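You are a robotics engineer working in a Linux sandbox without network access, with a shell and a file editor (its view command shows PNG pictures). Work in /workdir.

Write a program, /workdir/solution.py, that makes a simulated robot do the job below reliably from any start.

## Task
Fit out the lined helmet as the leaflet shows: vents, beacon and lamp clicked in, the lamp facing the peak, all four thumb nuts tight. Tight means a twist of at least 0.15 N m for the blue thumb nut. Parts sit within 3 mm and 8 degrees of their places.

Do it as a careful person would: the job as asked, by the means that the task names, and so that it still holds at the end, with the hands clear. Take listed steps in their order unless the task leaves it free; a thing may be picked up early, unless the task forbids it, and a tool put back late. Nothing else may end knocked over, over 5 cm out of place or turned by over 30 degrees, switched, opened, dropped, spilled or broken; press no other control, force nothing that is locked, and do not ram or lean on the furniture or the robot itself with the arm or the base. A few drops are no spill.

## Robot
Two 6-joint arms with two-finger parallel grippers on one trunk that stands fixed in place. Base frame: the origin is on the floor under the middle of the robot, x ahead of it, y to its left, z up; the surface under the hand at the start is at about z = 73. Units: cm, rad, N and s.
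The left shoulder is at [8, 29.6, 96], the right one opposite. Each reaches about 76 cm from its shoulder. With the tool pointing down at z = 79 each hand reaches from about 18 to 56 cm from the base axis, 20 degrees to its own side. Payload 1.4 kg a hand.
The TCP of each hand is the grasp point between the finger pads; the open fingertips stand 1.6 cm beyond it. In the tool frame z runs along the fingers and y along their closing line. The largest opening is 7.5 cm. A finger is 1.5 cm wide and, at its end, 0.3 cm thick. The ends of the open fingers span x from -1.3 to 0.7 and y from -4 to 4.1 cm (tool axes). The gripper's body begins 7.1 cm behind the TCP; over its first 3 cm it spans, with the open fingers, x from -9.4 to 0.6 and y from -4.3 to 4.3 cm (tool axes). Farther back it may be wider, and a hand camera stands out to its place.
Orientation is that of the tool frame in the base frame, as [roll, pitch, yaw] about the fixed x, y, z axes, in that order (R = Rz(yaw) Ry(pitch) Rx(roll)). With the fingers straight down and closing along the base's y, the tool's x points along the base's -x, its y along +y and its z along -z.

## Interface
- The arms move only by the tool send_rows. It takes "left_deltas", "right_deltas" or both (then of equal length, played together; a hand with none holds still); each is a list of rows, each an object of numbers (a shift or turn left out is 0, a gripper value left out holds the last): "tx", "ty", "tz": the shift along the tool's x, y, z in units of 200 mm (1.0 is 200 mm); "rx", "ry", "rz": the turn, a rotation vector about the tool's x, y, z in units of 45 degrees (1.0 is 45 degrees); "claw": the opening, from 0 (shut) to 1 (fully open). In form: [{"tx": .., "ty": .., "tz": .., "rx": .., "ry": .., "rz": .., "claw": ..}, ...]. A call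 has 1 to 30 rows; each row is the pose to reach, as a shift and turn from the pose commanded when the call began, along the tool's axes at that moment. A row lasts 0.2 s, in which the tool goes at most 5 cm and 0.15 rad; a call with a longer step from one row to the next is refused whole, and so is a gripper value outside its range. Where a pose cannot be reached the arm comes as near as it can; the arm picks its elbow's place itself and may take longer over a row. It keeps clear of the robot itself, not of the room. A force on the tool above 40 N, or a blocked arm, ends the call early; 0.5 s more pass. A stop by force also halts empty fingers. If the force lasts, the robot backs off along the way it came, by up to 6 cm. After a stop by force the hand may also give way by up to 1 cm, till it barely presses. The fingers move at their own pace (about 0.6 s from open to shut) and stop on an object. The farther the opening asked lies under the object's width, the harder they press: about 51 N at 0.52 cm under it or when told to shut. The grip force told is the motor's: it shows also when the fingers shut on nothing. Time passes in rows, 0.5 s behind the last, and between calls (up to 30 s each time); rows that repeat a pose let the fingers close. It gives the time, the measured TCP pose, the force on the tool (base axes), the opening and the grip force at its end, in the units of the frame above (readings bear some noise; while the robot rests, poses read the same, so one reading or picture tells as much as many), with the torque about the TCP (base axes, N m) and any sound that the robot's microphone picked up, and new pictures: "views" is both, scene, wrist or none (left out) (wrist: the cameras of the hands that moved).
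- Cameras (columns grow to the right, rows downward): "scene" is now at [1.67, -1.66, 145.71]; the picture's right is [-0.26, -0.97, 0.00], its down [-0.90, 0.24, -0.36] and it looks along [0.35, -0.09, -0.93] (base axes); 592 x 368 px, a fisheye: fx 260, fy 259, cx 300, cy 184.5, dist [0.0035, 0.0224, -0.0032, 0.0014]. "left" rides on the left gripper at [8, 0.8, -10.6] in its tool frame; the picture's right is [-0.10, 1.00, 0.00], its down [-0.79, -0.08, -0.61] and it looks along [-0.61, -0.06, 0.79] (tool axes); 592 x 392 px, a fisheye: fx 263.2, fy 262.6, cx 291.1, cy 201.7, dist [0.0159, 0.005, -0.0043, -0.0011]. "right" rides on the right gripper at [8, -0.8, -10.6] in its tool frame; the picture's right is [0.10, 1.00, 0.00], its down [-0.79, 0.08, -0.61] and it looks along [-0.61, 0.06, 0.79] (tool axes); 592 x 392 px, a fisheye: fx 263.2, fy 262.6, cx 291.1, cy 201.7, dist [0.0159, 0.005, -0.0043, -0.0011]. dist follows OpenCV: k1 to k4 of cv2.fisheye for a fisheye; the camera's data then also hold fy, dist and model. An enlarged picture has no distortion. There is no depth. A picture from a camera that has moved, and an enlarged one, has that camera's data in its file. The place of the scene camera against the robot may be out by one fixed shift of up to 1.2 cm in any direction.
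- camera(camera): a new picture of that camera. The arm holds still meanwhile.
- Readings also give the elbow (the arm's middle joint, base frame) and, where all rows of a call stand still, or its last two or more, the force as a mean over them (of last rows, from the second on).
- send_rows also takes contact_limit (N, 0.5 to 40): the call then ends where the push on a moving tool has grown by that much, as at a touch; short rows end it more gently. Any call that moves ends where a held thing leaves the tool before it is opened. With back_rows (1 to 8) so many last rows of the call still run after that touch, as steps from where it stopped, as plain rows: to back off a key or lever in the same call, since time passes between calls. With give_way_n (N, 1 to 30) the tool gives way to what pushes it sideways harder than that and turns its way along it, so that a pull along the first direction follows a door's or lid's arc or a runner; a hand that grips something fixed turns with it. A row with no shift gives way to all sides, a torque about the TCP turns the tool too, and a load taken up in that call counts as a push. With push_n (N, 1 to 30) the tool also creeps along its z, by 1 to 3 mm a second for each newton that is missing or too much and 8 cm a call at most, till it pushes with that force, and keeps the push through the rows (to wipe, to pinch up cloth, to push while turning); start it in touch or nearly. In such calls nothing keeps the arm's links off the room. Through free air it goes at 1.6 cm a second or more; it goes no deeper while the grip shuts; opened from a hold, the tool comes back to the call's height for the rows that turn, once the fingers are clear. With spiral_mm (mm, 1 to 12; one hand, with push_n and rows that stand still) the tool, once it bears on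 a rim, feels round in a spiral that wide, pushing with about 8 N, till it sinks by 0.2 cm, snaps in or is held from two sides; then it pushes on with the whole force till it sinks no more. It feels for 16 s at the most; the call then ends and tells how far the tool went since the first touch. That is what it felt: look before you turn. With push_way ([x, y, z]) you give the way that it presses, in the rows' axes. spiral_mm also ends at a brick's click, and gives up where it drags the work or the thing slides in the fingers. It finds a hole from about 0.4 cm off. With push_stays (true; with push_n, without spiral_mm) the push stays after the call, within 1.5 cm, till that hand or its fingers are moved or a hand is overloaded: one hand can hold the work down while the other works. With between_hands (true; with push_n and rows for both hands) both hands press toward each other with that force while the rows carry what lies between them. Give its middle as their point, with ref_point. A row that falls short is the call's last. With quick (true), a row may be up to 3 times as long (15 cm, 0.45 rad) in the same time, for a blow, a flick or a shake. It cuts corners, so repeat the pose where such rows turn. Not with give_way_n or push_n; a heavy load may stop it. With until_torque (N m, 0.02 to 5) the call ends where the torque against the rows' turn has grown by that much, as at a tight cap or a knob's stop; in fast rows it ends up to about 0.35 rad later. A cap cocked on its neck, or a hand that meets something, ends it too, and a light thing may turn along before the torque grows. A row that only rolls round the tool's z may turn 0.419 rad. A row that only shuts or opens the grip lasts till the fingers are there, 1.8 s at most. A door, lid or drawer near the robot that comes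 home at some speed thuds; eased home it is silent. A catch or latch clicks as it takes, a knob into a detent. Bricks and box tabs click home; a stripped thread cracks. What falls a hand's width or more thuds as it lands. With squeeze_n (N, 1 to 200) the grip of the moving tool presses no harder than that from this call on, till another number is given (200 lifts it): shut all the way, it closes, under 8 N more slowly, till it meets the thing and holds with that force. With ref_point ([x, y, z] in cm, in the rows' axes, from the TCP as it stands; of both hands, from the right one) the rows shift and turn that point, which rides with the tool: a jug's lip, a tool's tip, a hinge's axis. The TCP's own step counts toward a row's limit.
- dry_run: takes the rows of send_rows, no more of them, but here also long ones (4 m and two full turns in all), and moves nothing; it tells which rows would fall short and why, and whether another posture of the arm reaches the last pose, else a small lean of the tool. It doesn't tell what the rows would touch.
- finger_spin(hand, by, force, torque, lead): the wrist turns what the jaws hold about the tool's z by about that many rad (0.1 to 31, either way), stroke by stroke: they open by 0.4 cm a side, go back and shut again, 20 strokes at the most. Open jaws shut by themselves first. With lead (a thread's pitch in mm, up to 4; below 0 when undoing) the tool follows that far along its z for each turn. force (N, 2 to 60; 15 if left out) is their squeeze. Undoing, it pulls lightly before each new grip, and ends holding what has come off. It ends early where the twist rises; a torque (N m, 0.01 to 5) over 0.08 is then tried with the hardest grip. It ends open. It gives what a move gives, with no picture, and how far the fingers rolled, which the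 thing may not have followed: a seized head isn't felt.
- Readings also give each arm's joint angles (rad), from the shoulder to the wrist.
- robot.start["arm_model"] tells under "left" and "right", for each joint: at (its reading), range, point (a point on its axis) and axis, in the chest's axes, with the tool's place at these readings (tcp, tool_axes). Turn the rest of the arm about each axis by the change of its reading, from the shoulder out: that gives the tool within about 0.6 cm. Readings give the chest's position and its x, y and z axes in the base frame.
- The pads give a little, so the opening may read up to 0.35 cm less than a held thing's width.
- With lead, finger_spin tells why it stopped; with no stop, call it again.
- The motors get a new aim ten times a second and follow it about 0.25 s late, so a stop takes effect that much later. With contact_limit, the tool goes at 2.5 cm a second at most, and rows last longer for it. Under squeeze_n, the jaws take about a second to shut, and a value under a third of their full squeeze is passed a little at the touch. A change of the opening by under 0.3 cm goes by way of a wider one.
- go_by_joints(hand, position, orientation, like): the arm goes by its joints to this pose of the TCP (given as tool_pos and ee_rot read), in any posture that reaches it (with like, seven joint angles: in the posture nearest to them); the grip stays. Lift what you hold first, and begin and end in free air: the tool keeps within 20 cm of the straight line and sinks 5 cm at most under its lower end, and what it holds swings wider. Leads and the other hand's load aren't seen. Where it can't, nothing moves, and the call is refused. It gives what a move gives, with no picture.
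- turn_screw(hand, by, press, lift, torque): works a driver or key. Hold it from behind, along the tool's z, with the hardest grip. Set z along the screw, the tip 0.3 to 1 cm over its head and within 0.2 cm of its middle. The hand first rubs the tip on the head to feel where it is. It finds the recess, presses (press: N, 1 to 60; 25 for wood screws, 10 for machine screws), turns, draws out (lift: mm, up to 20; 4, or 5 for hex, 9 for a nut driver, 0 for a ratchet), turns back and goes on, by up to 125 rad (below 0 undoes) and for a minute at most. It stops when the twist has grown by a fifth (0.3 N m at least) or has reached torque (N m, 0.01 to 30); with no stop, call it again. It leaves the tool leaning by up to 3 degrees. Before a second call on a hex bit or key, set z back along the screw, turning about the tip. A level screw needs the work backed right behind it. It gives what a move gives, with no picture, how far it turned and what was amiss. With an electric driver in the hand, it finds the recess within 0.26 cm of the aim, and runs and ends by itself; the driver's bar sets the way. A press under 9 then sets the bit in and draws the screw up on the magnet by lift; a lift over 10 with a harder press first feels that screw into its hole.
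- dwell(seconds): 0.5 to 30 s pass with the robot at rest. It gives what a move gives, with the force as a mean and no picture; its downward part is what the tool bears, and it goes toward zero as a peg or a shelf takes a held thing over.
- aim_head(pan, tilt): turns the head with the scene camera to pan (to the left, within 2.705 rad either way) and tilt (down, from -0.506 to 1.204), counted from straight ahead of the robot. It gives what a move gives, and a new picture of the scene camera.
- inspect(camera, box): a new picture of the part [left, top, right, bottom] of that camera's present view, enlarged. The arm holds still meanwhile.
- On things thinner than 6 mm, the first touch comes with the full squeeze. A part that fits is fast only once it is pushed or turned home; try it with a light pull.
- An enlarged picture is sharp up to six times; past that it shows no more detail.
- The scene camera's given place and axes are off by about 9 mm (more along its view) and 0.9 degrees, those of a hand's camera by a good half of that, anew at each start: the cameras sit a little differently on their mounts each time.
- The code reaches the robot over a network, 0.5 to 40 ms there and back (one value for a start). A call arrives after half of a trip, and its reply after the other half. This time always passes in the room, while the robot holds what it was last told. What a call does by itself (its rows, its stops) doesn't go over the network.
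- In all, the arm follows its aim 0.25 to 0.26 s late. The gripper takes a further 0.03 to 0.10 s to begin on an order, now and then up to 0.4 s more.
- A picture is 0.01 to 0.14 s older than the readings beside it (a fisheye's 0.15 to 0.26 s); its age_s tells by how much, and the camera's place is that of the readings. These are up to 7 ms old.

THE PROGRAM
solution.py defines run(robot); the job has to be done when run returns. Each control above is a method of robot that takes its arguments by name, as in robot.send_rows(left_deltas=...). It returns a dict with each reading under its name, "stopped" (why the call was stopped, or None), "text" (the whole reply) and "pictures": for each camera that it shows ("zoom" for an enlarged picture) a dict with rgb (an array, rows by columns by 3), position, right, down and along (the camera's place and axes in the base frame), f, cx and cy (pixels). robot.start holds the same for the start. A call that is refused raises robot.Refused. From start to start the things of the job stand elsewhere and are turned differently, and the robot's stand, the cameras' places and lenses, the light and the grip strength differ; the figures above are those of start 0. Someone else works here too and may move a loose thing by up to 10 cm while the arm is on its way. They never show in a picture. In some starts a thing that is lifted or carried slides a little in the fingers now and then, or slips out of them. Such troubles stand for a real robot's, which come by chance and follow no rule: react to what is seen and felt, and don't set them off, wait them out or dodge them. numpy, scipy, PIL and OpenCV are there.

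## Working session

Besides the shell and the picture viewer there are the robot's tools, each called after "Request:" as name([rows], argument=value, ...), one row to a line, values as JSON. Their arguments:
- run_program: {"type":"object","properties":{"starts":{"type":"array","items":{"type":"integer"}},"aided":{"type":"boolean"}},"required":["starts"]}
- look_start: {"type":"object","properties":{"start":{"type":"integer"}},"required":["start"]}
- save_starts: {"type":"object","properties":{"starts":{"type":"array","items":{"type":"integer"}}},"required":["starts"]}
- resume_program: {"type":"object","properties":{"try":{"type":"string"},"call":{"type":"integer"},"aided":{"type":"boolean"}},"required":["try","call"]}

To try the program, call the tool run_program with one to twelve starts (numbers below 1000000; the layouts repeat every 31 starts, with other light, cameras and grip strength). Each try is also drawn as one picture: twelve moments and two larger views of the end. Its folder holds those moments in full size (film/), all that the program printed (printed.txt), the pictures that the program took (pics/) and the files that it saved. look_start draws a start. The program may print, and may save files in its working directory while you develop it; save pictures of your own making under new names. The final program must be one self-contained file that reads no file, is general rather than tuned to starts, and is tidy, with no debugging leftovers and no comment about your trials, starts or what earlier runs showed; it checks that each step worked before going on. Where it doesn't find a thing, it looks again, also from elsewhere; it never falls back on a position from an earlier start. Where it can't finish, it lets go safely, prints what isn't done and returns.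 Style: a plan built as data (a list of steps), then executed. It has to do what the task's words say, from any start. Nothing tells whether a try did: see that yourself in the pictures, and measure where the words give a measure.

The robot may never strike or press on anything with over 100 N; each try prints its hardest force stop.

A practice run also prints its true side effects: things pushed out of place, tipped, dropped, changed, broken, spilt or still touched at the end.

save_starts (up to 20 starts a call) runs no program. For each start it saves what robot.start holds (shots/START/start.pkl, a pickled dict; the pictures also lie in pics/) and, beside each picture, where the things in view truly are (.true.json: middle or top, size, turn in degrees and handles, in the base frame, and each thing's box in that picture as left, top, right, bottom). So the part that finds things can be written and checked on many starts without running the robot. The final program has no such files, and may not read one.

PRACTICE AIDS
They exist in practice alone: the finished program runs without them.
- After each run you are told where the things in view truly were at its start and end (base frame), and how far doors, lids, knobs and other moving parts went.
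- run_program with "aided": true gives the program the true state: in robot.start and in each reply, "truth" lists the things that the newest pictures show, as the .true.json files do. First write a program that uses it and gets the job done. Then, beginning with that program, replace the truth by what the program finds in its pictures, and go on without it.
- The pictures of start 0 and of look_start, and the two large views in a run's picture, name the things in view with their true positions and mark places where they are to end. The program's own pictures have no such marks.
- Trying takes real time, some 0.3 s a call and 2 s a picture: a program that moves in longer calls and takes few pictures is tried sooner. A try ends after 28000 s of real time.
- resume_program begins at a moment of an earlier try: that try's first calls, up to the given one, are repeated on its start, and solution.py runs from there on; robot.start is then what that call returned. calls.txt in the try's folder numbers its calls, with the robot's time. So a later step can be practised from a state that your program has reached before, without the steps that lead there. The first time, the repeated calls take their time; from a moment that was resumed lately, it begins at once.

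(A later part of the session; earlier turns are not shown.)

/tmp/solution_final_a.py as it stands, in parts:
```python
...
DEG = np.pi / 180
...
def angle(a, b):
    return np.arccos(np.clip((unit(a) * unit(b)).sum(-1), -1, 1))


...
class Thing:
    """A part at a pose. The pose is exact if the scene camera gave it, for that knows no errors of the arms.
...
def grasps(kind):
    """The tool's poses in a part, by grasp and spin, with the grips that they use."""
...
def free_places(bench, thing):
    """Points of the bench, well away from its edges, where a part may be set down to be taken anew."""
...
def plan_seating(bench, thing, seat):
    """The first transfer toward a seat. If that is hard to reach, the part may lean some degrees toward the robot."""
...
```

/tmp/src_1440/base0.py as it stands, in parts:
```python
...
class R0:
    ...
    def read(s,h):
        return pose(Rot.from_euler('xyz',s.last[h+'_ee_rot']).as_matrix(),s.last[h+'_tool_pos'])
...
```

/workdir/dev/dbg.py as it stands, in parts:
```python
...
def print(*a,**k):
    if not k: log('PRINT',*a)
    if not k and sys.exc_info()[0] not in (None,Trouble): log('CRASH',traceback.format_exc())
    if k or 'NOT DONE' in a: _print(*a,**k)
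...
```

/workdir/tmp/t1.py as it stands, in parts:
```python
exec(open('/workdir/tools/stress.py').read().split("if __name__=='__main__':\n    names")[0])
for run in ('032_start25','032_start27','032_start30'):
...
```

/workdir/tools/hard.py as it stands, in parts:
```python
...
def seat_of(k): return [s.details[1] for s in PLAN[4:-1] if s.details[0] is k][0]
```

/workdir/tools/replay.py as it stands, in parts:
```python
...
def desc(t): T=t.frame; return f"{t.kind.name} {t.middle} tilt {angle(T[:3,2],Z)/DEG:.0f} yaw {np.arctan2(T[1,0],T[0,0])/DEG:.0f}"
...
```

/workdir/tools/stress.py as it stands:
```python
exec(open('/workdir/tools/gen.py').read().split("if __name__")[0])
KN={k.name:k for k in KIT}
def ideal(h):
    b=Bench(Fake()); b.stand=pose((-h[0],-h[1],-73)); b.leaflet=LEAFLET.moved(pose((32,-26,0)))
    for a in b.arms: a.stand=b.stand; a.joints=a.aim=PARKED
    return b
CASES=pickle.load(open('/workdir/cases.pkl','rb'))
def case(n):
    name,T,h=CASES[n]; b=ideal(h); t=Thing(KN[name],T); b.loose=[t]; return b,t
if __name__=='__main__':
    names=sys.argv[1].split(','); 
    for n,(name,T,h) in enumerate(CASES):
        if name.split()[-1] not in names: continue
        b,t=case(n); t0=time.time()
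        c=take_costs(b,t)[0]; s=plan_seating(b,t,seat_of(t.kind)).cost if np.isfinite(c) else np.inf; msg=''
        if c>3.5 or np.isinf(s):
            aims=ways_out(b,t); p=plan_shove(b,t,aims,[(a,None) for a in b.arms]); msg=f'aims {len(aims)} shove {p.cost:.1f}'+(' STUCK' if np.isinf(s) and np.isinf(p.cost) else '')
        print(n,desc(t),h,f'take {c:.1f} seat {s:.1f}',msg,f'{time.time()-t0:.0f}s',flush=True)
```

```bash
cd /workdir && cat src/d_vision.py
```

```text
# ---------------------------------------------------------------------------- pictures

def tone(rgb, colour):
    """How much pixels are of a colour: 0 to 1 for the hues, an open scale for the others."""
    red, green, blue = np.moveaxis(np.log(rgb + np.float32(10)), -1, 0)
    a, b = red - green, green - blue
    return {
        "orange": lambda: ramp(a, 0.3, 0.45) * ramp(b - 0.3 * a, 0, 0.1),
        "red": lambda: ramp(a, 0.2, 0.5) * ramp(0.4 * a - b, -0.1, 0.1),
        "yellow": lambda: ramp(b - 0.7 * a, 0.35, 0.55) * ramp(a, 0.45, 0.35),
        "blue": lambda: ramp(-a - b, 0.2, 0.5),
        "green": lambda: ramp(-a, 0, 0.1) * ramp(b, -0.1, 0) * ramp(green, 3.9, 4.2),
        "white": lambda: (np.minimum(red, blue) - 2 * np.abs(b) + 2 * np.minimum(a, 0)) / 0.5,
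        "bright": lambda: green / 0.6,
        "dark": lambda: np.maximum(np.maximum(red, green), blue) / -0.6,
    }[colour]()


class Picture:
    """A camera's picture with its lens and its pose."""

    def __init__(self, data, frame):
        self.rgb, self.frame = np.ascontiguousarray(data["rgb"], np.uint8), frame
        self.size = np.array(self.rgb.shape[1::-1])
        self.focal = np.array([data["f"], data.get("fy", data["f"])])
        self.centre = np.array([data["cx"], data["cy"]]) - 0.5
        self.fisheye = data.get("dist")

    @property
    def eye(self):
        return self.frame[:3, 3]

    def project(self, points):
        local = (points - self.eye) @ self.frame[:3, :3]
        if self.fisheye is None:
            return local[..., :2] / np.maximum(local[..., 2:], 0.1) * self.focal + self.centre
        off = np.arctan2(norm(local[..., :2], axis=-1, keepdims=True), local[..., 2:])
        return unit(local[..., :2]) * off * np.polyval([*self.fisheye[::-1], 1], off ** 2) * self.focal + self.centre

    def rays(self, pixels):
        """The ways in which pixels of an enlarged picture look."""
        flat = (pixels - self.centre) / self.focal
        return unit(flat @ self.frame[:3, :2].T + self.frame[:3, 2])

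    def shows(self, pixels, border=0):
        return ((pixels >= border) & (pixels <= self.size - 1 - border)).all(-1)

    def scale(self, point):
        """Pixels to a centimetre at a point."""
        return self.focal[0] / max((point - self.eye) @ self.frame[:3, 2], 1)

    def sample(self, pixels, blur):
        image = cv2.GaussianBlur(self.rgb.astype(np.float32), (0, 0), blur)
        return cv2.remap(image, pixels.astype(np.float32), None, cv2.INTER_LINEAR, borderMode=cv2.BORDER_REPLICATE)


def outline(shape, picture, blockers):
    """Points on the edges between colours that a picture should show of a shape.

    Gives the points, their outward normals in the picture, the colours within and without, and how squarely they
    are seen if they are on glossy marks.
    """
    points, normals, owners, facing = [np.zeros((0, 3))], [np.zeros((0, 2))], [], []
    for number, solid in enumerate(shape):
        pixels = picture.project(solid.points)
        if solid.colour is None or not picture.shows(pixels).any():
            continue
        long, short = np.linalg.svd(pixels - pixels.mean(0), compute_uv=False)
        ring = cv2.convexHull(pixels.astype(np.float32), returnPoints=False)[:, 0]
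        ring = np.r_[ring, ring[0]]
        sides = np.diff(pixels[ring], axis=0)
        walked = np.r_[0, np.cumsum(norm(sides, axis=1))]
        count = int(np.clip(2.5 * np.sqrt(walked[-1]), 8, 80))
        side, share = np.divmod(np.interp((np.arange(count) + 0.5) / count * walked[-1], walked, range(len(ring))), 1)
        side, share = side.astype(int), share[:, None]
        points.append(solid.points[ring[side]] * (1 - share) + solid.points[ring[side + 1]] * share)
        normals.append(unit(sides[side, ::-1] * (1, -1)))
        owners += [number] * count
        facing += [short / long if solid.is_glossy else np.inf] * count
    points, normals, solids = np.concatenate(points), np.concatenate(normals), [*shape, *blockers]
    pixels = picture.project(points)
    first, depth = first_hits(solids, picture.eye, picture.rays(np.r_[pixels - 0.3 * normals, pixels + normals]))
    (inner, outer), beside = first.reshape(2, -1), depth[len(points):]
    colours = np.array([solid.colour or "" for solid in solids] + [""])
    keep = (inner == owners) & (colours[inner] != colours[outer]) & picture.shows(pixels, 3)
    keep &= beside > norm(points - picture.eye, axis=1) - 0.5
    return points[keep], normals[keep], colours[inner[keep]], colours[outer[keep]], np.array(facing)[keep]


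def find_edges(picture, pixels, normals, inner, outer, reach, stride):
    """How far along each normal the picture changes from the inner colour to the outer, and how clearly."""
    count = int(reach / stride) + 5
    steps = np.arange(-count, count + 1) * stride
    strips = picture.sample(pixels[:, None] + normals[:, None] * steps[:, None], blur=0.3 + 0.8 * stride)
    fall = np.zeros((len(pixels), len(steps) - 8))
    for colours, sign in ((inner, 1), (outer, -1)):
        for colour in set(" ".join(colours).split()):
            rows = np.char.find(colours, colour) >= 0
            shade = tone(strips[rows], colour)
            fall[rows] = np.maximum(fall[rows], sign * (shade[:, :-8] - shade[:, 8:]))
    steps = steps[4:-4]
    contrast = norm(strips[:, 6:-2] - strips[:, 2:-6], axis=2)
    clarity = np.sqrt(contrast) * np.minimum(fall, 0.5)
    best = (clarity * np.exp(-0.7 * (steps / reach) ** 2))[:, 1:-1].argmax(1) + 1
    rows = np.arange(len(best))
    before, top, after = (contrast[rows, best + k] for k in (-1, 0, 1))
    fraction = np.clip((after - before) / np.maximum(2 * top - before - after, 1e-3) / 2, -1, 1)
    return steps[best] + fraction * stride, ramp(clarity[rows, best], 0.3, 1.6)


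@dataclass
class Fit:
    """A pose found in a picture, the share of its edges that this bears out, and how many were looked for."""
    frame: np.ndarray
    support: float
    edges: int


def fit_edges(shape, guess, picture, spread, axes=np.eye(3), blockers=(), reaches=(0.3, 0.2, 0.1, 0.05), start=None):
    """Pulls a shape onto its edges in a picture.

    The spread tells how far the pose may be from the guess, along and about the given axes. The glossy red
    dome mirrors what is behind it and so looks smaller than it is: by how much is a seventh unknown.
    Rings count little as long as one may be taken for the next.
    """
    prior = block_diag(axes.T, axes.T, 1) / np.r_[spread, 0.06][:, None]
    frame = guess if start is None else start
    for reach in reaches:
        points, normals, inner, outer, facing = outline(moved(shape, frame), picture, blockers)
        plain = facing > 0.3
        if plain.sum() < 8:
            return Fit(frame, 0, 0)
        pixels, scale = picture.project(points), picture.scale(points.mean(0))
        gap, weight = find_edges(picture, pixels, normals, inner, outer, max(2.5, reach * scale),
                                 max(0.5, 0.012 * scale))
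        weight[np.isfinite(facing) & (reach > 0.3 * facing + 0.05)] /= 10
        trials = picture.project(carry(nudged(frame, 1e-4 * np.eye(6)) @ inv(frame), points))
        slope = np.c_[((trials - pixels) * normals).sum(2).T / 1e-4 / scale, inner == "red"]
        gap, noise = gap / scale, np.hypot(0.012, 0.45 / scale)
        step, pull = np.zeros(7), prior[:, :6] @ step_between(frame, guess)
        for width in (1, 0.5, 0.25, 0.25, 0.25):
            trust = weight / (1 + ((gap - slope @ step) / np.maximum(width * reach, 1.5 * noise)) ** 2) ** 2
            trust = slope.T * trust * min(1, 40 / len(gap)) / noise ** 2
            step = np.linalg.solve(trust @ slope + prior.T @ prior, trust @ gap + prior.T @ pull)
        frame, borne = nudged(frame, step[:6]), weight * np.exp(-((gap - slope @ step) / (3 * noise)) ** 2)
    return Fit(frame, max(borne.mean(), borne[plain].mean()), len(borne))


def likeness(shape, picture, blockers):
    """The share of what a picture shows within a shape that its colours and the slopes of its faces explain."""
    corners = picture.project(np.concatenate([solid.points for solid in shape]))
    stride = np.ptp(corners, axis=0).max() / 46
    pixels = corners.min(0) + stride * (np.moveaxis(np.indices((50, 50))[::-1], 0, -1) - 1.5)
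    rays = picture.rays(pixels).reshape(-1, 3)
    first, depth = first_hits([*shape, *blockers], picture.eye, rays)
    colours = sorted({solid.colour or "" for solid in shape})
    terms = np.zeros((len(rays), len(colours), 4), np.float32)
    for number, solid in enumerate(shape):
        hit = first == number
        faces = (picture.eye + rays[hit] * depth[hit, None]) @ solid.faces[:, :3].T + solid.faces[:, 3]
        terms[hit, colours.index(solid.colour or "")] = np.c_[solid.faces[faces.argmax(1), :3], np.ones(hit.sum())]
    inside = terms[..., 3].sum(1).reshape(50, 50) * picture.shows(pixels)
    inside = cv2.GaussianBlur(inside, (0, 0), 1) > 0.97
    if inside.sum() < 60:
        return 0
    terms = cv2.GaussianBlur(terms.reshape(50, 50, -1), (0, 0), np.hypot(0.8, 1.3 / stride))[inside]
    shades = np.sqrt(picture.sample(pixels, blur=0.9 * stride)[inside])
    rest = shades - terms @ np.linalg.solve(terms.T @ terms + 0.1 * np.eye(terms.shape[1]), terms.T @ shades)
    return 1 - rest.var(0).sum() / (shades.var(0).sum() + 1e-3)


class Patch:
    """The colours round a point of a picture, seen square on, for matching drawings of a part."""

    def __init__(self, picture, kind, point, search, blockers):
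        self.kind, self.eye, self.point = kind, picture.eye, point
        along = unit(point - self.eye)
        right = unit(np.cross(picture.frame[:3, 1], along))
        self.axes, self.range = np.c_[right, np.cross(along, right), along], norm(point - self.eye)
        self.scale = 22 / kind.radius
        self.margin = int(search * self.scale) + 1
        grid = np.moveaxis(np.indices([57 + 2 * self.margin] * 2)[::-1], 0, -1) - 28 - self.margin
        places = point + grid / self.scale @ self.axes[:, :2].T
        rgb = picture.sample(picture.project(places), blur=max(0.5, 0.4 * picture.scale(point) / self.scale))
        depth = first_hits(blockers, self.eye, unit(places - self.eye).reshape(-1, 3))[1].reshape(grid.shape[:2])
        self.seen = (picture.shows(picture.project(places)) & (depth > self.range - 1.5)).astype(np.float32)
        main, dark = tone(rgb, kind.colour), tone(rgb, "dark")
        if kind.colour == "white":
            main -= np.median(main)
            main = ramp(main, 0, np.clip(np.percentile(main, 98), 0.01, 1.3))
        main = cv2.morphologyEx(main, cv2.MORPH_CLOSE, np.ones([int(0.25 * self.scale) * 2 + 1] * 2, np.uint8))
        dark = ramp(dark - np.percentile(dark, 30), 0.4, 1.4) * (1 - main)
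        self.image = np.dstack([main, 0.5 * dark]).astype(np.float32) * self.seen[..., None]
        self.energy = np.dstack([(self.image ** 2).sum(2), self.seen])

    def draw(self, turn):
        """The part in its main colour and dark. Solids on the far side of the first go under it."""
        shape, image = self.kind.shape, np.zeros((171, 171, 2), np.uint8)
        eye = np.r_[(self.eye - self.point) @ turn + self.kind.middle, 1]
        for number in np.argsort(np.arange(len(shape)) * np.sign(self.kind.partings @ eye)):
            if shape[number].is_mark and self.kind.is_round:
                continue
            local = (shape[number].points - self.kind.middle) @ (turn.T @ self.axes)
            pixels = local[:, :2] * (3 * self.scale * self.range / (self.range + local[:, 2:])) + 85.5
            colour = shape[number].colour or ""
            ink = 200 * (self.kind.colour in colour), 100 * (colour == "dark")
            cv2.fillConvexPoly(image, cv2.convexHull(pixels.astype(np.int32)), ink)
        return cv2.resize(image, (57, 57), interpolation=cv2.INTER_AREA).astype(np.float32) / 200

    def match(self, turn):
        """How well the part, turned so, matches at best, and the ray on which its middle then lies."""
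        drawing = self.draw(turn)
        scores = cv2.matchTemplate(self.image, drawing, cv2.TM_CCORR)
        halo = cv2.dilate(drawing.max(2), np.ones((9, 9), np.uint8)) > 0.2
        own = (drawing ** 2).sum(2)
        energy = cv2.matchTemplate(self.energy, np.dstack([halo, 0.95 * own]), cv2.TM_CCORR)
        _, score, _, where = cv2.minMaxLoc(2 * scores / (energy + 0.05 * own.sum() + 1))
        return score, unit(self.point + self.axes[:, :2] @ (np.array(where) - self.margin) / self.scale - self.eye)

    def climb(self, turn, axes):
        """Turns the part about some axes while that makes the match better."""
        best = self.match(turn)
        for degrees, axis in product((6, 3), axes):
            for sign in (1, -1):
                trial = about(axis, sign * degrees) @ turn
                result = self.match(trial)
                if result[0] > best[0]:
                    turn, best = trial, result
                    break
        return turn, *best
```

```bash
cd /workdir && cat src/i_fitting.py; cat src/b_shapes.py | sed -n 1,94p
```

```text
# ---------------------------------------------------------------------------- fitting parts

THREAD_LENGTH, NEARLY_DOWN = 0.47, 0.22
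TIGHT, IDLE_TWIST = 0.15, 0.04


def sight_helmet(bench, arm, focus, blockers=()):
    """Where the hand's camera finds the helmet, and the picture, which also shows a point of it."""
    picture = arm.look(carry(bench.helmet, np.r_[ball(focus, 2), CROWN + circle(8) * (6.5, 5, 0)]))
    blockers = [*blockers, *fingers(arm.tool, arm.opening), *(moved(arm.load.shape, arm.tool) if arm.load else [])]
    fit = refind_helmet(picture, bench.helmet, bench.fitted, (0.15, 0.15, 0.1, 0.003, 0.003, 0.008), blockers)
    if fit.edges < 25:
        return bench.helmet, picture
    if fit.support < 0.4:
        raise Trouble("the helmet is not made out from the hand")
    if fit.support > 0.6 and fit.edges > 200:
        bench.helmet = levelled(fit.frame)
    return fit.frame, picture


def offset(bench, arm, target):
    """From the held part to its place on the helmet, as the hand's camera sees it."""
    helmet, _ = sight_helmet(bench, arm, target[:3, 3])
    return (helmet @ target - arm.tool @ arm.load.frame)[:3, 3]


def line_up(bench, arm, target, depth):
    """Brings the held part just over its seat, then lowers it into the mouth with the shoulder alone."""
    arm.glide(shifted(bench.helmet @ target, (depth + 0.45) * Z) @ inv(arm.load.frame), pace=0.4)
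    for tolerance in (0.05, 0.06, 0.07, 0.08, 0.09, 0.1, 0.12, np.inf):
        gap = offset(bench, arm, target) + depth * Z
        place = carry(arm.tool, arm.load.frame[:3, 3])
        rise = arm.levers(place)[1] / arm.levers(place)[1, 2]
        aside = gap - rise * gap[2]
        if gap[2] > -0.06 and tolerance < 1:
            arm.inch(place, rise * (gap[2] + 0.35), [1])
        elif norm(aside) > tolerance:
            arm.inch(place, aside, [1, 3, 4])
        else:
            break
    arm.inch(place, rise * (gap[2] - 0.35), [1])


def lower_in(bench, arm, target, depth, height, forces=()):
    """Feeds the held part into its seat till it stands no higher than so far over it. Gives the way that is left.

    A part that seems to be blocked may be deeper in than it looks, so it is tried with some forces first.
    """
    arm.heard = ""
    for aside in (np.zeros(3), np.zeros(3), *0.15 * circle(5)):
        if not check_load(bench, arm):
            raise Trouble(f"the {arm.load.kind.name} is not made out in the fingers")
        line_up(bench, arm, shifted(target, aside), depth)
        gap, stirs = offset(bench, arm, target), 0
        while stirs < 3:
            arm.glide(shifted(arm.tool, np.maximum(gap, (-9, -9, -0.6))), pace=0.2, press=1)
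            before, gap = gap, offset(bench, arm, target)
            if gap[2] > -height and norm(gap[:2]) < 0.25 or "snap" in arm.heard:
                return gap
            if gap[2] < before[2] + 0.2:
                stirs += 1
                loop = circle(8) * (0.1 + 0.08 * stirs) + gap * (1, 1, 0)
                arm.follow(shifted(arm.tool, loop), press=1.5)
        bear_down(arm, -0.4 * Z, forces)
        if "snap" in arm.heard:
            return np.zeros(3)
        arm.back_off((gap[2] + depth + 1.2) * Z)
    raise Trouble(f"the {arm.load.kind.name} does not go into its seat")


def clear_of(kind):
    """The way up that takes the fingertips above a fitted part."""
    return (kind.points[:, 2].max() + 1.3) * Z


def leave_fitted(bench, arm, frame, play):
    """Lets go of a part on the helmet and checks that it stays so near to a pose. If not, it counts as loose."""
    thing = Thing(arm.load.kind, frame)
    let_go(bench, arm, clear_of(thing.kind))
    bench.fitted.append(thing)
    seen, helmet = measure(bench, arm, thing)
    if norm((seen - frame)[:3, 3]) > play or thing.kind.difference(seen[:3, :3], frame[:3, :3]) > 12 * DEG:
        bench.fitted.remove(thing)
        bench.loose.append(Thing(thing.kind, helmet @ seen))
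        raise Trouble(f"the {thing.kind.name} does not sit right")


def measure(bench, arm, thing, spread=(0.2, 0.2, 0.1, 0.05, 0.05, 0.05)):
    """The pose of a fitted part on the helmet, and the helmet's pose, as the hand's camera sees them."""
    with bench.without(thing):
        helmet, picture = sight_helmet(bench, arm, thing.middle, [thing.hull.moved(bench.helmet)])
        blockers = fingers(arm.tool, arm.opening) + moved(bench.tall_things(), helmet @ inv(bench.helmet))
    fit = refit(Thing(thing.kind, helmet @ thing.frame), picture, spread, blockers)
    if fit.support < 0.35:
        raise Trouble(f"the {thing.kind.name} is not seen in its place")
    return inv(helmet) @ fit.frame, helmet


def bear_down(arm, way, forces):
    """Presses the held part the rest of its way, harder and harder till it snaps or the fingers meet the helmet."""
    home = shifted(arm.tool, way)
    with suppress(Trouble):
        for force in forces:
            if "snap" not in arm.heard:
                arm.glide(home, pace=0.2, press=force)
        arm.glide(shifted(home, (arm.tool - home)[:3, 3]))


def plug_in(bench, arm, target, seat):
    """Presses a vent, the beacon or the lamp into its socket. It is never pulled back, for the helmet would follow."""
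    try:
        bear_down(arm, lower_in(bench, arm, target, seat.depth, seat.depth - 0.05, (8, 13)), (9, 13, 17))
    except Trouble:
        if "snap" not in arm.heard:
            raise
    if "snap" not in arm.heard:
        return leave_fitted(bench, arm, shifted(seat.frame, 0.4 * Z), 0.55)
    bench.fitted.append(Thing(arm.load.kind, seat.frame, is_fast=True))
    with bench.without(bench.fitted[-1]):
        let_go(bench, arm, clear_of(arm.load.kind))


def press_home(bench, thing, seat):
    """Takes a part that has not snapped in anew and presses it harder."""
    arm, grasp, width = plan_hold(bench, thing, seat)
    bench.park(but=arm)
    with arm.trying(bench.helmet @ seat.frame @ grasp):
        arm.go(shifted(bench.helmet @ seat.frame @ grasp, 2 * Z), bench.obstacles(arm), width + 1)
        arm.heard = ""
        for force in (12, 15, 18):
            seen, helmet = measure(bench, arm, thing)
            with bench.without(thing):
                take_hold(bench, arm, Thing(thing.kind, helmet @ pose(seen[:3, 3], seat.frame[:3, :3])), grasp, width)
                bear_down(arm, (seat.frame - seen)[:3, 3], (force, force + 4))
                let_go(bench, arm, clear_of(thing.kind))
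            if "snap" in arm.heard:
                return
        if measure(bench, arm, thing)[0][2, 3] > seat.frame[2, 3] + 0.15:
            raise Trouble(f"the {thing.kind.name} does not click in")


def put_on_studs(bench, arm, target, seat):
    """Lays the rail or the peak over its two studs."""
    gap = lower_in(bench, arm, target, seat.depth, 0.5)
    arm.glide(shifted(arm.tool, gap), pace=0.2, press=1)
    leave_fitted(bench, arm, seat.frame, 0.6)


def start_nut(bench, arm, target, seat):
    """Sets a thumb nut on its stud."""
    lower_in(bench, arm, target, seat.depth, (THREAD_LENGTH + seat.depth) / 2)
    leave_fitted(bench, arm, shifted(seat.frame, THREAD_LENGTH * Z), 0.6)


def turn_once(arm, tools, height):
    """Grips a thumb nut at some height over its seat and turns it by a stroke or till it is tight.

    Gives the poses that lead back, and the twist at the end.
    """
    at, twist, last = 0, 0, len(tools) - 1
    press = 2 * (height > THREAD_LENGTH - 0.07)
    arm.grip(0)
    while at < last and twist < 2 * TIGHT:
        onward = min(at + (last if height > NEARLY_DOWN else 4 if twist < 0.7 * TIGHT else 1), last)
        arm.follow(tools[at + 1:onward + 1], press=press)
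        at, twist = onward, arm.twist() - IDLE_TWIST
    if press:
        arm.glide(arm.tool)
    return tools[at - 1::-1], twist


def tighten(bench, nut, seat):
    """Runs a thumb nut down stroke by stroke, till it twists back clearly harder than is asked for."""
    arm, stroke = plan_stroke(bench, nut, seat)
    tools, spread = bench.helmet @ seat.frame @ stroke, (0.03, 0.03, 0.2, 0.03, 0.03, 0.03)
    bench.park(but=arm)
    opening = widest(arm, tools, 2.2, bench.obstacles(arm, but=nut), 1.4)
    with arm.trying(tools[len(tools) // 2]):
        arm.go(shifted(tools[0], (seat.depth + 1.2) * Z), bench.obstacles(arm), opening)
        for _ in range(16):
            seen, helmet = measure(bench, arm, nut, spread)
            height = seen[2, 3] - seat.frame[2, 3]
            nut.frame = shifted(seat.frame, np.clip(height, 0, THREAD_LENGTH) * Z)
            tools = helmet @ pose(seen[:3, 3]) @ stroke
            arm.glide(tools[0], pace=0.4)
            for _ in range(round(np.clip(7 * height, 0.7, 1.5) * 360 / STROKE_STEP / (len(tools) - 1))):
                back, twist = turn_once(arm, tools, height)
                if twist >= 2 * TIGHT and height <= NEARLY_DOWN:
                    let_go(bench, arm, clear_of(NUT))
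                    if measure(bench, arm, nut, spread)[0][2, 3] > seat.frame[2, 3] + 0.2:
                        raise Trouble("the thumb nut is stuck above its seat")
                    return
                arm.grip(opening)
                arm.follow(back)
                if twist > 3 * TIGHT:
                    break
        raise Trouble("the thumb nut does not get tight")


# ---------------------------------------------------------------------------- shapes

class Solid:
    """A convex piece of a thing. One without a colour only hides what lies behind it."""

    def __init__(self, colour, points):
        hull = ConvexHull(points)
        self.colour, self.points = colour, hull.points[hull.vertices]
        self.faces = np.unique(hull.equations.round(5), axis=0)
        self.bounds = self.points.min(0), self.points.max(0)
        self.is_mark, self.is_glossy = hull.volume < 0.02 * hull.area, False

    def moved(self, frame):
        other = copy.copy(self)
        other.points, other.faces = carry(frame, self.points), self.faces @ inv(frame)
        other.bounds = other.points.min(0), other.points.max(0)
        return other


def moved(shape, frame):
    return [solid.moved(frame) for solid in shape]


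def lathe(colour, *profile, at=(0, 0, 0)):
    """A round solid through pairs of radius and height."""
    return Solid(colour, np.concatenate([circle(36) * r + Z * z + at for r, z in profile]))


def box(*spans, colour=None):
    return Solid(colour, np.array(list(product(*spans)), float))


def slab(colour, half_x, half_y, low, high, corner, at=(0, 0, 0)):
    """A box with rounded upright edges."""
    rim = about(Z, np.arange(7.5, 360, 15)) @ X
    rim = rim * corner + np.sign(rim) * (half_x - corner, half_y - corner, 0) + at
    return Solid(colour, np.r_[rim + Z * low, rim + Z * high])


def cushion(colour, half, corner, at):
    """A box with all edges rounded."""
    ball = unit(np.array([way for way in product((-1, -1e-3, 1e-3, 1), repeat=3) if norm(way) > 0.5]))
    return Solid(colour, ball * corner + np.sign(ball) * (np.array(half) - corner) + at)


def discs(at, *rings, way=1):
    """Flat round marks on a face, as pairs of colour and radius from the outside in."""
    return [lathe(colour, (r, 0), (r, way * 0.003 * (k + 1)), at=at) for k, (colour, r) in enumerate(rings)]


def glossy(marks):
    """Marks that may be lost in the sheen of their face when it is seen at a low angle."""
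    for mark in marks:
        mark.is_glossy = True
    return marks


def first_hits(shape, eye, rays):
    """For each unit ray the number of the first solid that it meets (-1 for none), and how far off."""
    first, depth = np.full(len(rays), -1), np.full(len(rays), np.inf)
    for number, solid in enumerate(shape):
        sights = unit(solid.points - eye)
        middle = sights.mean(0)
        rim = (sights @ middle).min()
        near = np.flatnonzero(rays @ middle >= (rim if rim > 0 else -1))
        if not len(near):
            continue
        slope = rays[near] @ solid.faces[:, :3].T + 1e-12
        reach = -(solid.faces[:, :3] @ eye + solid.faces[:, 3]) / slope
        enter, leave = np.where(slope < 0, reach, 0).max(1), np.where(slope > 0, reach, np.inf).min(1)
        hit = (enter < leave) & (enter < depth[near])
        first[near[hit]], depth[near[hit]] = number, enter[hit]
    return first, depth


def clearances(shape, points, radii, enough=4.0):
    """How far balls stay from a shape, up to what is enough."""
    flat, sizes = points.reshape(-1, 3), np.broadcast_to(radii, points.shape[:-1]).ravel()
    least = np.full(len(flat), enough, float)
    lows, highs = (np.ascontiguousarray(flat.T) + sign * (sizes + enough) for sign in (-1, 1))
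    lowest, highest = lows.min(1, initial=np.inf), highs.max(1, initial=-np.inf)
    for solid in shape:
        low, high = solid.bounds
        if solid.is_mark or (high < lowest).any() or (low > highest).any():
            continue
        near = np.flatnonzero(((lows < high[:, None]) & (highs > low[:, None])).all(0))
        for first in range(0, len(near), 4000):
            some = near[first:first + 4000]
            away = (solid.faces[:, :3] @ flat[some].T + solid.faces[:, 3:]).max(0)
            beyond = norm(flat[some] - flat[some].clip(low, high), axis=1)
            least[some] = np.minimum(least[some], np.where(away > 0, np.maximum(away, beyond), away) - sizes[some])
    return least.reshape(points.shape[:-1])
```

```bash
cd /workdir && export OMP_NUM_THREADS=1 && python3 - <<'EOF'
import sys; sys.path.insert(0,'tools'); from ed import sub
sub('tools/stress.py',("if __name__=='__main__':","if sys.argv[0].endswith('stress.py'):"))
EOF
cat > tmp/t2.py <<'EOF'
exec(open('/workdir/tools/stress.py').read())
_gt=grasp_table; N=[0]
def grasp_table(b,t,frames,seat=None):
    r=_gt(b,t,frames,seat); N[0]+=1
    if seat is None and N[0]%8==0: print('   ',N[0],desc(Thing(t.kind,frames[0])),r.min(),np.isfinite(r.min(2)).sum())
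    return r
for n in (37,93):
    b,t=case(n); N[0]=0; print(desc(t)); tr=plan_seating(b,t,seat_of(t.kind)); print(N,tr.cost); print(np.array(free_places(b,t))[:,:2].tolist())
    tools,grips=grasps(t.kind); take=_gt(b,t,t.frame[None])[0].min(1)
    print([(c//len(grips),t.kind.grips.index(grips[c%len(grips)]) if 0 else [g is grips[c%len(grips)] for g in t.kind.grips].index(True),round(angle(tools[c%len(grips),0,:3,2],-Z)/DEG),round(take[c],1)) for c in np.flatnonzero(np.isfinite(take))])
EOF
python3 tmp/t2.py
```

```text
vent [11.49 10.8   2.16] tilt 180 yaw 160
    8 vent [-15.   22.5   2.5] tilt 90 yaw 90 0.0038077177493288923 107
    16 vent [-15.   22.5   2.5] tilt 90 yaw -120 0.0038077177493288923 42
    24 vent [ 2.5 17.5  2.5] tilt 90 yaw 90 2.0001778011653485e-12 53
    32 vent [-15.  -37.5   2.5] tilt 90 yaw -90 0.0038813373752664025 128
    40 vent [-10.   15.    2.5] tilt 90 yaw 120 2.0001778011653485e-12 45
    48 vent [ 10.  -32.5   2.5] tilt 90 yaw -90 2.0001778011653485e-12 138
    56 vent [-10.   40.    1.3] tilt 90 yaw -90 2.0001778011653485e-12 57
    64 vent [ -5.  -22.5   2.5] tilt 90 yaw -120 2.0000667788628863e-12 95
    72 vent [-15.   -2.5   2.5] tilt 90 yaw -90 2.0001778011653485e-12 106
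    80 vent [-10.  -15.    2.5] tilt 90 yaw 30 2.0001778011653485e-12 27
    88 vent [10.  40.   1.3] tilt 90 yaw 120 2.0001778011653485e-12 110
    96 vent [-10.  -30.    2.5] tilt 90 yaw -150 2.0001778011653485e-12 89
    104 vent [ -5.  -22.5   2.5] tilt 90 yaw 0 2.0001778011653485e-12 101
    112 vent [ 10.  -32.5   2.5] tilt 90 yaw -60 2.0001778011653485e-12 124
    120 vent [10.  40.   1.3] tilt 90 yaw -60 2.0001778011653485e-12 110
[125] inf
[[-15.0, -2.5], [-15.0, 7.5], [2.5, -17.5], [2.5, 17.5], [-10.0, -15.0], [-10.0, 15.0], [-5.0, -22.5], [10.0, -22.5], [-15.0, -22.5], [-15.0, 22.5], [2.5, -27.5], [-10.0, -30.0], [10.0, -32.5], [-2.5, -35.0], [-15.0, 32.5], [-15.0, -37.5], [0.0, 40.0], [10.0, 40.0], [-10.0, 40.0], [2.5, -42.5]]
[(0, 0, 130, 1.6), (0, 0, 135, 1.2), (0, 0, 140, 1.2), (0, 0, 145, 1.9), (0, 0, 150, 1.3), (0, 0, 155, 1.5), (0, 0, 170, 1.1), (0, 0, 175, 0.7), (0, 0, 180, 0.5), (0, 0, 175, 0.6), (0, 0, 170, 0.5), (0, 0, 165, 0.5), (0, 0, 160, 0.6), (0, 0, 155, 0.6), (0, 0, 150, 0.7), (0, 0, 145, 1.1), (0, 2, 130, 2.5), (0, 2, 135, 2.2), (0, 2, 140, 2.1), (0, 2, 145, 2.0), (0, 2, 150, 1.8), (0, 2, 155, 1.8), (0, 2, 165, 2.2), (0, 2, 170, 1.9), (0, 2, 175, 1.7), (0, 2, 180, 1.4), (0, 2, 175, 1.5), (0, 2, 170, 1.2), (0, 2, 165, 1.0), (0, 2, 160, 1.1), (0, 2, 155, 1.1), (0, 2, 150, 1.2), (0, 2, 145, 1.6), (0, 3, 153, 4.2), (0, 3, 157, 3.8), (0, 3, 165, 3.0), (0, 3, 168, 2.5), (0, 3, 169, 2.6), (0, 3, 168, 2.5), (0, 3, 165, 2.5), (0, 3, 161, 2.6), (0, 3, 157, 2.7), (0, 3, 153, 2.8), (0, 3, 148, 2.9), (0, 3, 144, 3.1)]
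beacon [13.8  33.94  1.73] tilt 144 yaw -179
[5] inf
[[-10.0, -15.0], [-10.0, 15.0], [5.0, 17.5], [5.0, -17.5], [-2.5, -22.5], [-12.5, -25.0], [5.0, -27.5], [-2.5, -32.5], [-12.5, -35.0], [0.0, 40.0], [10.0, 40.0], [-10.0, 40.0], [12.5, -42.5], [0.0, -45.0], [-10.0, -45.0], [5.0, 47.5], [-5.0, 47.5], [-15.0, 47.5], [7.5, -50.0], [-5.0, -52.5]]
[(0, 0, 160, 1.8), (0, 0, 165, 0.6), (0, 0, 170, 0.5), (0, 0, 175, 1.1), (0, 1, 157, 4.3), (0, 1, 161, 3.3), (0, 1, 165, 3.9), (0, 1, 157, 3.0), (0, 1, 161, 2.0), (0, 1, 165, 1.9), (0, 1, 168, 2.0), (0, 1, 169, 2.7), (0, 2, 151, 4.1), (0, 2, 154, 3.9), (0, 2, 156, 3.2), (0, 2, 157, 3.3), (0, 2, 158, 3.7), (0, 2, 157, 4.6)]
```

```bash
cd /workdir && sed -n 1,215p src/e_arm.py
```

```text
# ---------------------------------------------------------------------------- the arms

UPPER_ARM, FOREARM, CRANK, WRIST_LINK = 26.4, 25.226, 0.2405, 7.4
WRIST_TO_TOOL = np.array([4.4, 0, 16.64])
LIMITS = np.array([(-2.583, 3.019), (-1.536, 2.059), (CRANK + 0.12, 3.054), (-1.536, 1.536), (0.035, 3.107),
                   (-2.059, 2.059)])
PARKED = np.array([0, -0.55, 1.75, 1.3, np.pi / 2, 0])
AT_WORK = np.array([0.3, 0.5, 2.3, 0.6, 1.5, 0.3])
FRICTION_LAG = np.array([3, 6, 5, 4, 4, 3]) * 1e-3
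STIFFNESS = np.array([80, 80, 80, 10, 10, 10])
WIDE_OPEN = 7.5
PAD = np.array([0, 0, 1.05])
MOUNTS = {"left": pose((7.95, 0.78, -10.64), rot((-0.4967, -0.5478, 1.6012))),
          "right": pose((7.95, -0.78, -10.64), rot((-0.5333, -0.4842, 1.4148)))}
TRUNK = [box((-20, 16), (-46, 46), (77.6, 85.75)), box((14, 16.25), (-46, 46), (80, 86)),
         lathe(None, (6, 80), (9, 155)), *(lathe(None, (6.3, 80), (6.3, 100), at=(6, y, 0)) for y in (30, -30))]
SHELF_SECTION = np.array([(16.25, 0, 86), (16.25, 0, 85.3), (14.8, 0, 77.7), (-20, 0, 77.7), (-20, 0, 86)])

# Sections of a finger: z, least x, greatest x, thickness.
FINGER = [(1.6, -0.45, 0.55, 0.33), (0.8, -1.15, 0.63, 0.5), (0, -1.85, 0.7, 0.7), (-1, -2.9, 0.7, 1),
          (-2.2, -4.5, 0.7, 1.5), (-3.4, -6.1, 0.7, 2.05), (-4.7, -9.2, 0.7, 2.6)]
FINGER_POINTS = np.array([(x, y, z) for z, low, high, thickness in FINGER
                          for x in np.linspace(low, high, 3) for y in (0, thickness)])
FINGER_SOLIDS = [Solid(None, FINGER_POINTS[part] * (1, side, 1) + (0.05, 0, 0.05))
                 for side in (1, -1) for part in (slice(24), slice(18, None))]
PALM = box((-9.4, 0.7), (-4.6, 4.6), (-10, -4.7))
# Balls round the rest of the hand: x, y, z, radius.
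HAND_BALLS = np.array([(8.7, 0, -11.9, 2.2), (5, 0, -12.2, 1.3), (2, 0, -12.2, 1.3), (-7.5, 0, -10, 2.2),
                       (-4.4, 0, -10.5, 3.5), (-4.4, 0, -13.5, 3.4),
                       *product((-9, -4.5, 0.1), (-3.8, 0, 3.8), [-7.7], [0.75])])


def fingers(tool, opening):
    spread = [solid.moved(pose(Y * np.sign(solid.points[:, 1].sum()) * opening / 2)) for solid in FINGER_SOLIDS]
    return moved([*spread, PALM], tool)


def hand_balls(opening):
    """Middles, in the tool's axes, and radii of the balls that stand for the hand."""
    finger = FINGER_POINTS + np.multiply.outer(opening, Y / 2)[..., None, :]
    body = np.broadcast_to(HAND_BALLS[:, :3], finger.shape[:-2] + (len(HAND_BALLS), 3))
    return (np.concatenate([finger, finger * (1, -1, 1), body], -2),
            np.r_[np.zeros(2 * len(FINGER_POINTS)), HAND_BALLS[:, 3]])


def link_slopes(q):
    """The angles of upper arm, forearm and wrist link from the upright."""
    return q[..., 1], q[..., 1] + q[..., 2] - CRANK, q[..., 1:4].sum(-1)


def connect(ends, free_part):
    """Grows trees of joint angles from two ends till they meet, and gives the shortened way, if any.

    It needs to be told how far a straight move gets.
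    """
    start, goal = ends
    if free_part(start, goal) is goal:
        return [goal]
    trees = [[start]], [[goal]]
    for count in range(300):
        near = trees[count % 2][RANDOM.integers(len(trees[0]))][-1]
        onward = RANDOM.uniform(0, 0.5, 2) @ (np.array([ends[1 - count % 2], PARKED]) - near)
        target = near + onward * (count % 6 < 4) + RANDOM.normal(0, 0.1 + count / 1500, 6)
        target = np.clip(target, LIMITS[:, 0] + 0.15, LIMITS[:, 1] - 0.15)
        for tree in trees:
            branch = min(tree, key=lambda way: norm(way[-1] - target))
            tree.append(branch + [free_part(branch[-1], target)])
        if trees[0][-1][-1] is trees[1][-1][-1]:
            rest, way = trees[0][-1][1:] + trees[1][-1][-2::-1], [start]
            while rest:
                far = next(k for k in reversed(range(len(rest))) if not k or free_part(way[-1], rest[k]) is rest[k])
                way, rest = way + [rest[far]], rest[far + 1:]
            return way[1:]
    return []


class Arm:
    """One arm: where it truly is for given joint readings, and how it is moved."""

    def __init__(self, robot, name):
        self.robot, self.name, self.side = robot, name, 1 if name == "right" else -1
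        self.shoulder = np.array([6, -30 * self.side, 96])
        self.lens = robot.start["pictures"][name]
        self.stand, self.mount = np.eye(4), MOUNTS[name]
        self.offsets, self.sag = np.zeros(6), np.zeros(4)
        self.load = self.taken_at = self.calibration = None
        self.heard, self.pops, self.shunned = "", [], []
        self.note(robot.start)
        self.aim, self.is_anchored = self.joints, False

    def note(self, reply):
        joints, sound = np.delete(reply[self.name + "_joint angles"], 2), reply["text"].partition("heard")[2]
        if "pop" in sound:
            self.pops.append(self.tool_at(np.linspace(self.joints, joints, 20))[:, :3, 3])
        self.joints, self.heard = joints, self.heard + sound
        self.opening, self.is_gripping = reply[self.name + "_width"], reply[self.name + "_finger_force"] > 4
        self.wrench = np.r_[reply[self.name + "_ft_force"], reply[self.name + "_torque"]]
        return reply

    @contextmanager
    def trying(self, tool):
        """Keeps a pose of the tool in mind as one to shun if the work there goes wrong."""
        self.shunned.append(tool)
        yield
        self.shunned.pop()

    def holding(self, load):
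        """This arm with another load, for planning."""
        other = copy.copy(self)
        other.load = load
        return other

    def hand(self, tool, opening):
        """The fingers and their load as solids that hide things."""
        return fingers(tool, opening) + ([self.load.hull.moved(tool)] if self.load else [])

    # Kinematics. The ideal arm is the one that the robot's readings and rows speak of.

    def ideal(self, q):
        """The tool's pose in the base frame, and points along the arm."""
        swing, slopes = rot(self.side * q[..., :1] * Z), link_slopes(q)
        out = swing[..., 0]
        points = [self.shoulder + 2 * out]
        for length, slope in zip((UPPER_ARM, FOREARM, WRIST_LINK), slopes):
            points.append(points[-1] + length * (np.sin(slope)[..., None] * out + np.cos(slope)[..., None] * Z))
        _, elbow, bend, wrist = points
        link = swing @ rot(slopes[2][..., None] * Y)
        turn = link @ rot(self.side * (q[..., 4:5] - np.pi / 2) * X) @ rot(self.side * q[..., 5:] * Z)
        along = [*np.linspace(elbow, bend, 5), wrist, wrist - 6.5 * link[..., 0]]
        return pose(wrist + turn @ WRIST_TO_TOOL, turn), np.stack(along, -2)

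    def flex(self, q):
        """By how much the true joint angles differ from the readings."""
        upper, fore, link = map(np.sin, link_slopes(q))
        loads = np.stack([upper + 0.6 * fore + 0.3 * link, fore + 0.4 * link, link, np.cos(q[..., 4])], -1)
        return self.offsets + (loads * self.sag) @ np.eye(6)[1:5]

    def tool_at(self, q):
        return self.stand @ self.ideal(q + self.flex(q))[0]

    @property
    def tool(self):
        return self.tool_at(self.joints)

    @property
    def camera(self):
        return self.tool @ self.mount

    @property
    def base(self):
        """Where the robot's trunk stands, going by a hand that is truly about where it is read."""
        return shifted(self.stand, (self.tool_at(AT_WORK) - self.stand @ self.ideal(AT_WORK)[0])[:3, 3])

    def solve(self, tool):
        """The joint readings that bring the tool to a pose, and how far they keep from limits and full stretch."""
        tool = inv(self.stand) @ tool
        x, y, z = np.moveaxis(carry(tool, -WRIST_TO_TOOL) - self.shoulder, -1, 0)
        swing = np.arctan2(y, x)
        turn = rot(-swing[..., None] * Z) @ tool[..., :3, :3]
        slope = np.arctan2(turn[..., 0, 2], turn[..., 2, 2]) % (2 * np.pi)
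        out, up = np.hypot(x, y) - 2 - WRIST_LINK * np.sin(slope), z - WRIST_LINK * np.cos(slope)
        stretch = (out ** 2 + up ** 2 - UPPER_ARM ** 2 - FOREARM ** 2) / (2 * UPPER_ARM * FOREARM)
        bend = np.arccos(np.clip(stretch, -1, 1))
        lean = np.arctan2(out, up) - np.arctan2(FOREARM * np.sin(bend), UPPER_ARM + FOREARM * np.cos(bend))
        q = np.stack([self.side * swing, lean, bend + CRANK, slope - lean - bend - CRANK,
                      np.pi / 2 - self.side * np.arcsin(np.clip(turn[..., 1, 2], -1, 1)),
                      self.side * np.arctan2(turn[..., 1, 0], turn[..., 1, 1])], -1)
        q = q - self.flex(q - self.flex(q))
        slack = np.minimum(q - LIMITS[:, 0], LIMITS[:, 1] - q).min(-1)
        return q, np.minimum(slack, (UPPER_ARM + FOREARM - 0.1 - np.hypot(out, up)) / 12)

    def balls(self, q, opening):
        """Middles, in the base frame, and radii of the balls that stand for the ideal arm and its load."""
        tool, links = self.ideal(q)
        points, radii = hand_balls(opening)
        if self.load:
            held = carry(self.load.frame, self.load.kind.samples)
            points, radii = np.r_[points, held], np.r_[radii, np.zeros(len(held))]
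        return np.concatenate([carry(tool, points), links], -2), np.r_[radii, [4.8] * links.shape[-2]]

    def room(self, q, opening, obstacles, enough=4.0, caution=1):
        """How far the fingers and their load keep from trunk and obstacles; for the rest, divided by caution."""
        points, radii = self.balls(q + self.flex(q), opening)
        gaps = np.minimum(clearances(obstacles, carry(self.stand, points), radii, enough * caution),
                          clearances(TRUNK, *self.balls(q, opening), enough * caution))
        return (gaps / np.where(radii > 0, caution, 1)).min(-1)

    def body(self, q):
        """The forearm and the hand as one obstacle."""
        tool, links = self.ideal(q)
        points = carry(self.stand, np.r_[links, carry(tool, np.r_[HAND_BALLS[:, :3], [(0, 0, 0)]])])
        return Solid(None, np.concatenate([points + corner for corner in product((-3.5, 3.5), repeat=3)]))

    def motions(self, q):
        """How fast each joint shifts (in metres) and turns the place between the pads."""
        pads = self.tool_at(q + 1e-4 * np.eye(7, 6, -1)) @ pose(PAD)
        return np.array([step_between(pads[0], pad) for pad in pads[1:]]) * np.repeat([1e2, 1e4], 3)

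    def strides(self, start, end):
        """The length of a move of the joints, in rows at a brisk pace."""
        tools = self.ideal(np.linspace(start, end, 7))[0]
        turns = rotvec(tools[1:, :3, :3] @ np.swapaxes(tools[:-1, :3, :3], 1, 2))
        return 6 * max(norm(np.diff(tools[:, :3, 3], axis=0), axis=1).max() / 3.5, norm(turns, axis=1).max() / 0.12,
                       np.abs(end - start).max() / 0.8)

    def route(self, goal, opening, obstacles):
        """Joint angles to pass on a free way to a goal. The way leaves more room away from its ends."""
        ends = np.array([self.joints, goal])
        places, tight = self.tool_at(ends)[:, :3, 3], self.room(ends, opening, obstacles)

        def free_part(start, end):
            shares = np.sin(np.linspace(0, np.pi / 2, int(5 * self.strides(start, end)) + 5)) ** 2
            way = start + np.outer(shares, end - start)
            gone = norm(self.tool_at(way)[:, None, :3, 3] - places, axis=2)
            wanted = (np.minimum(0.7 * care * tight, tight - 0.1) + 0.12 * care * gone).min(1)
```

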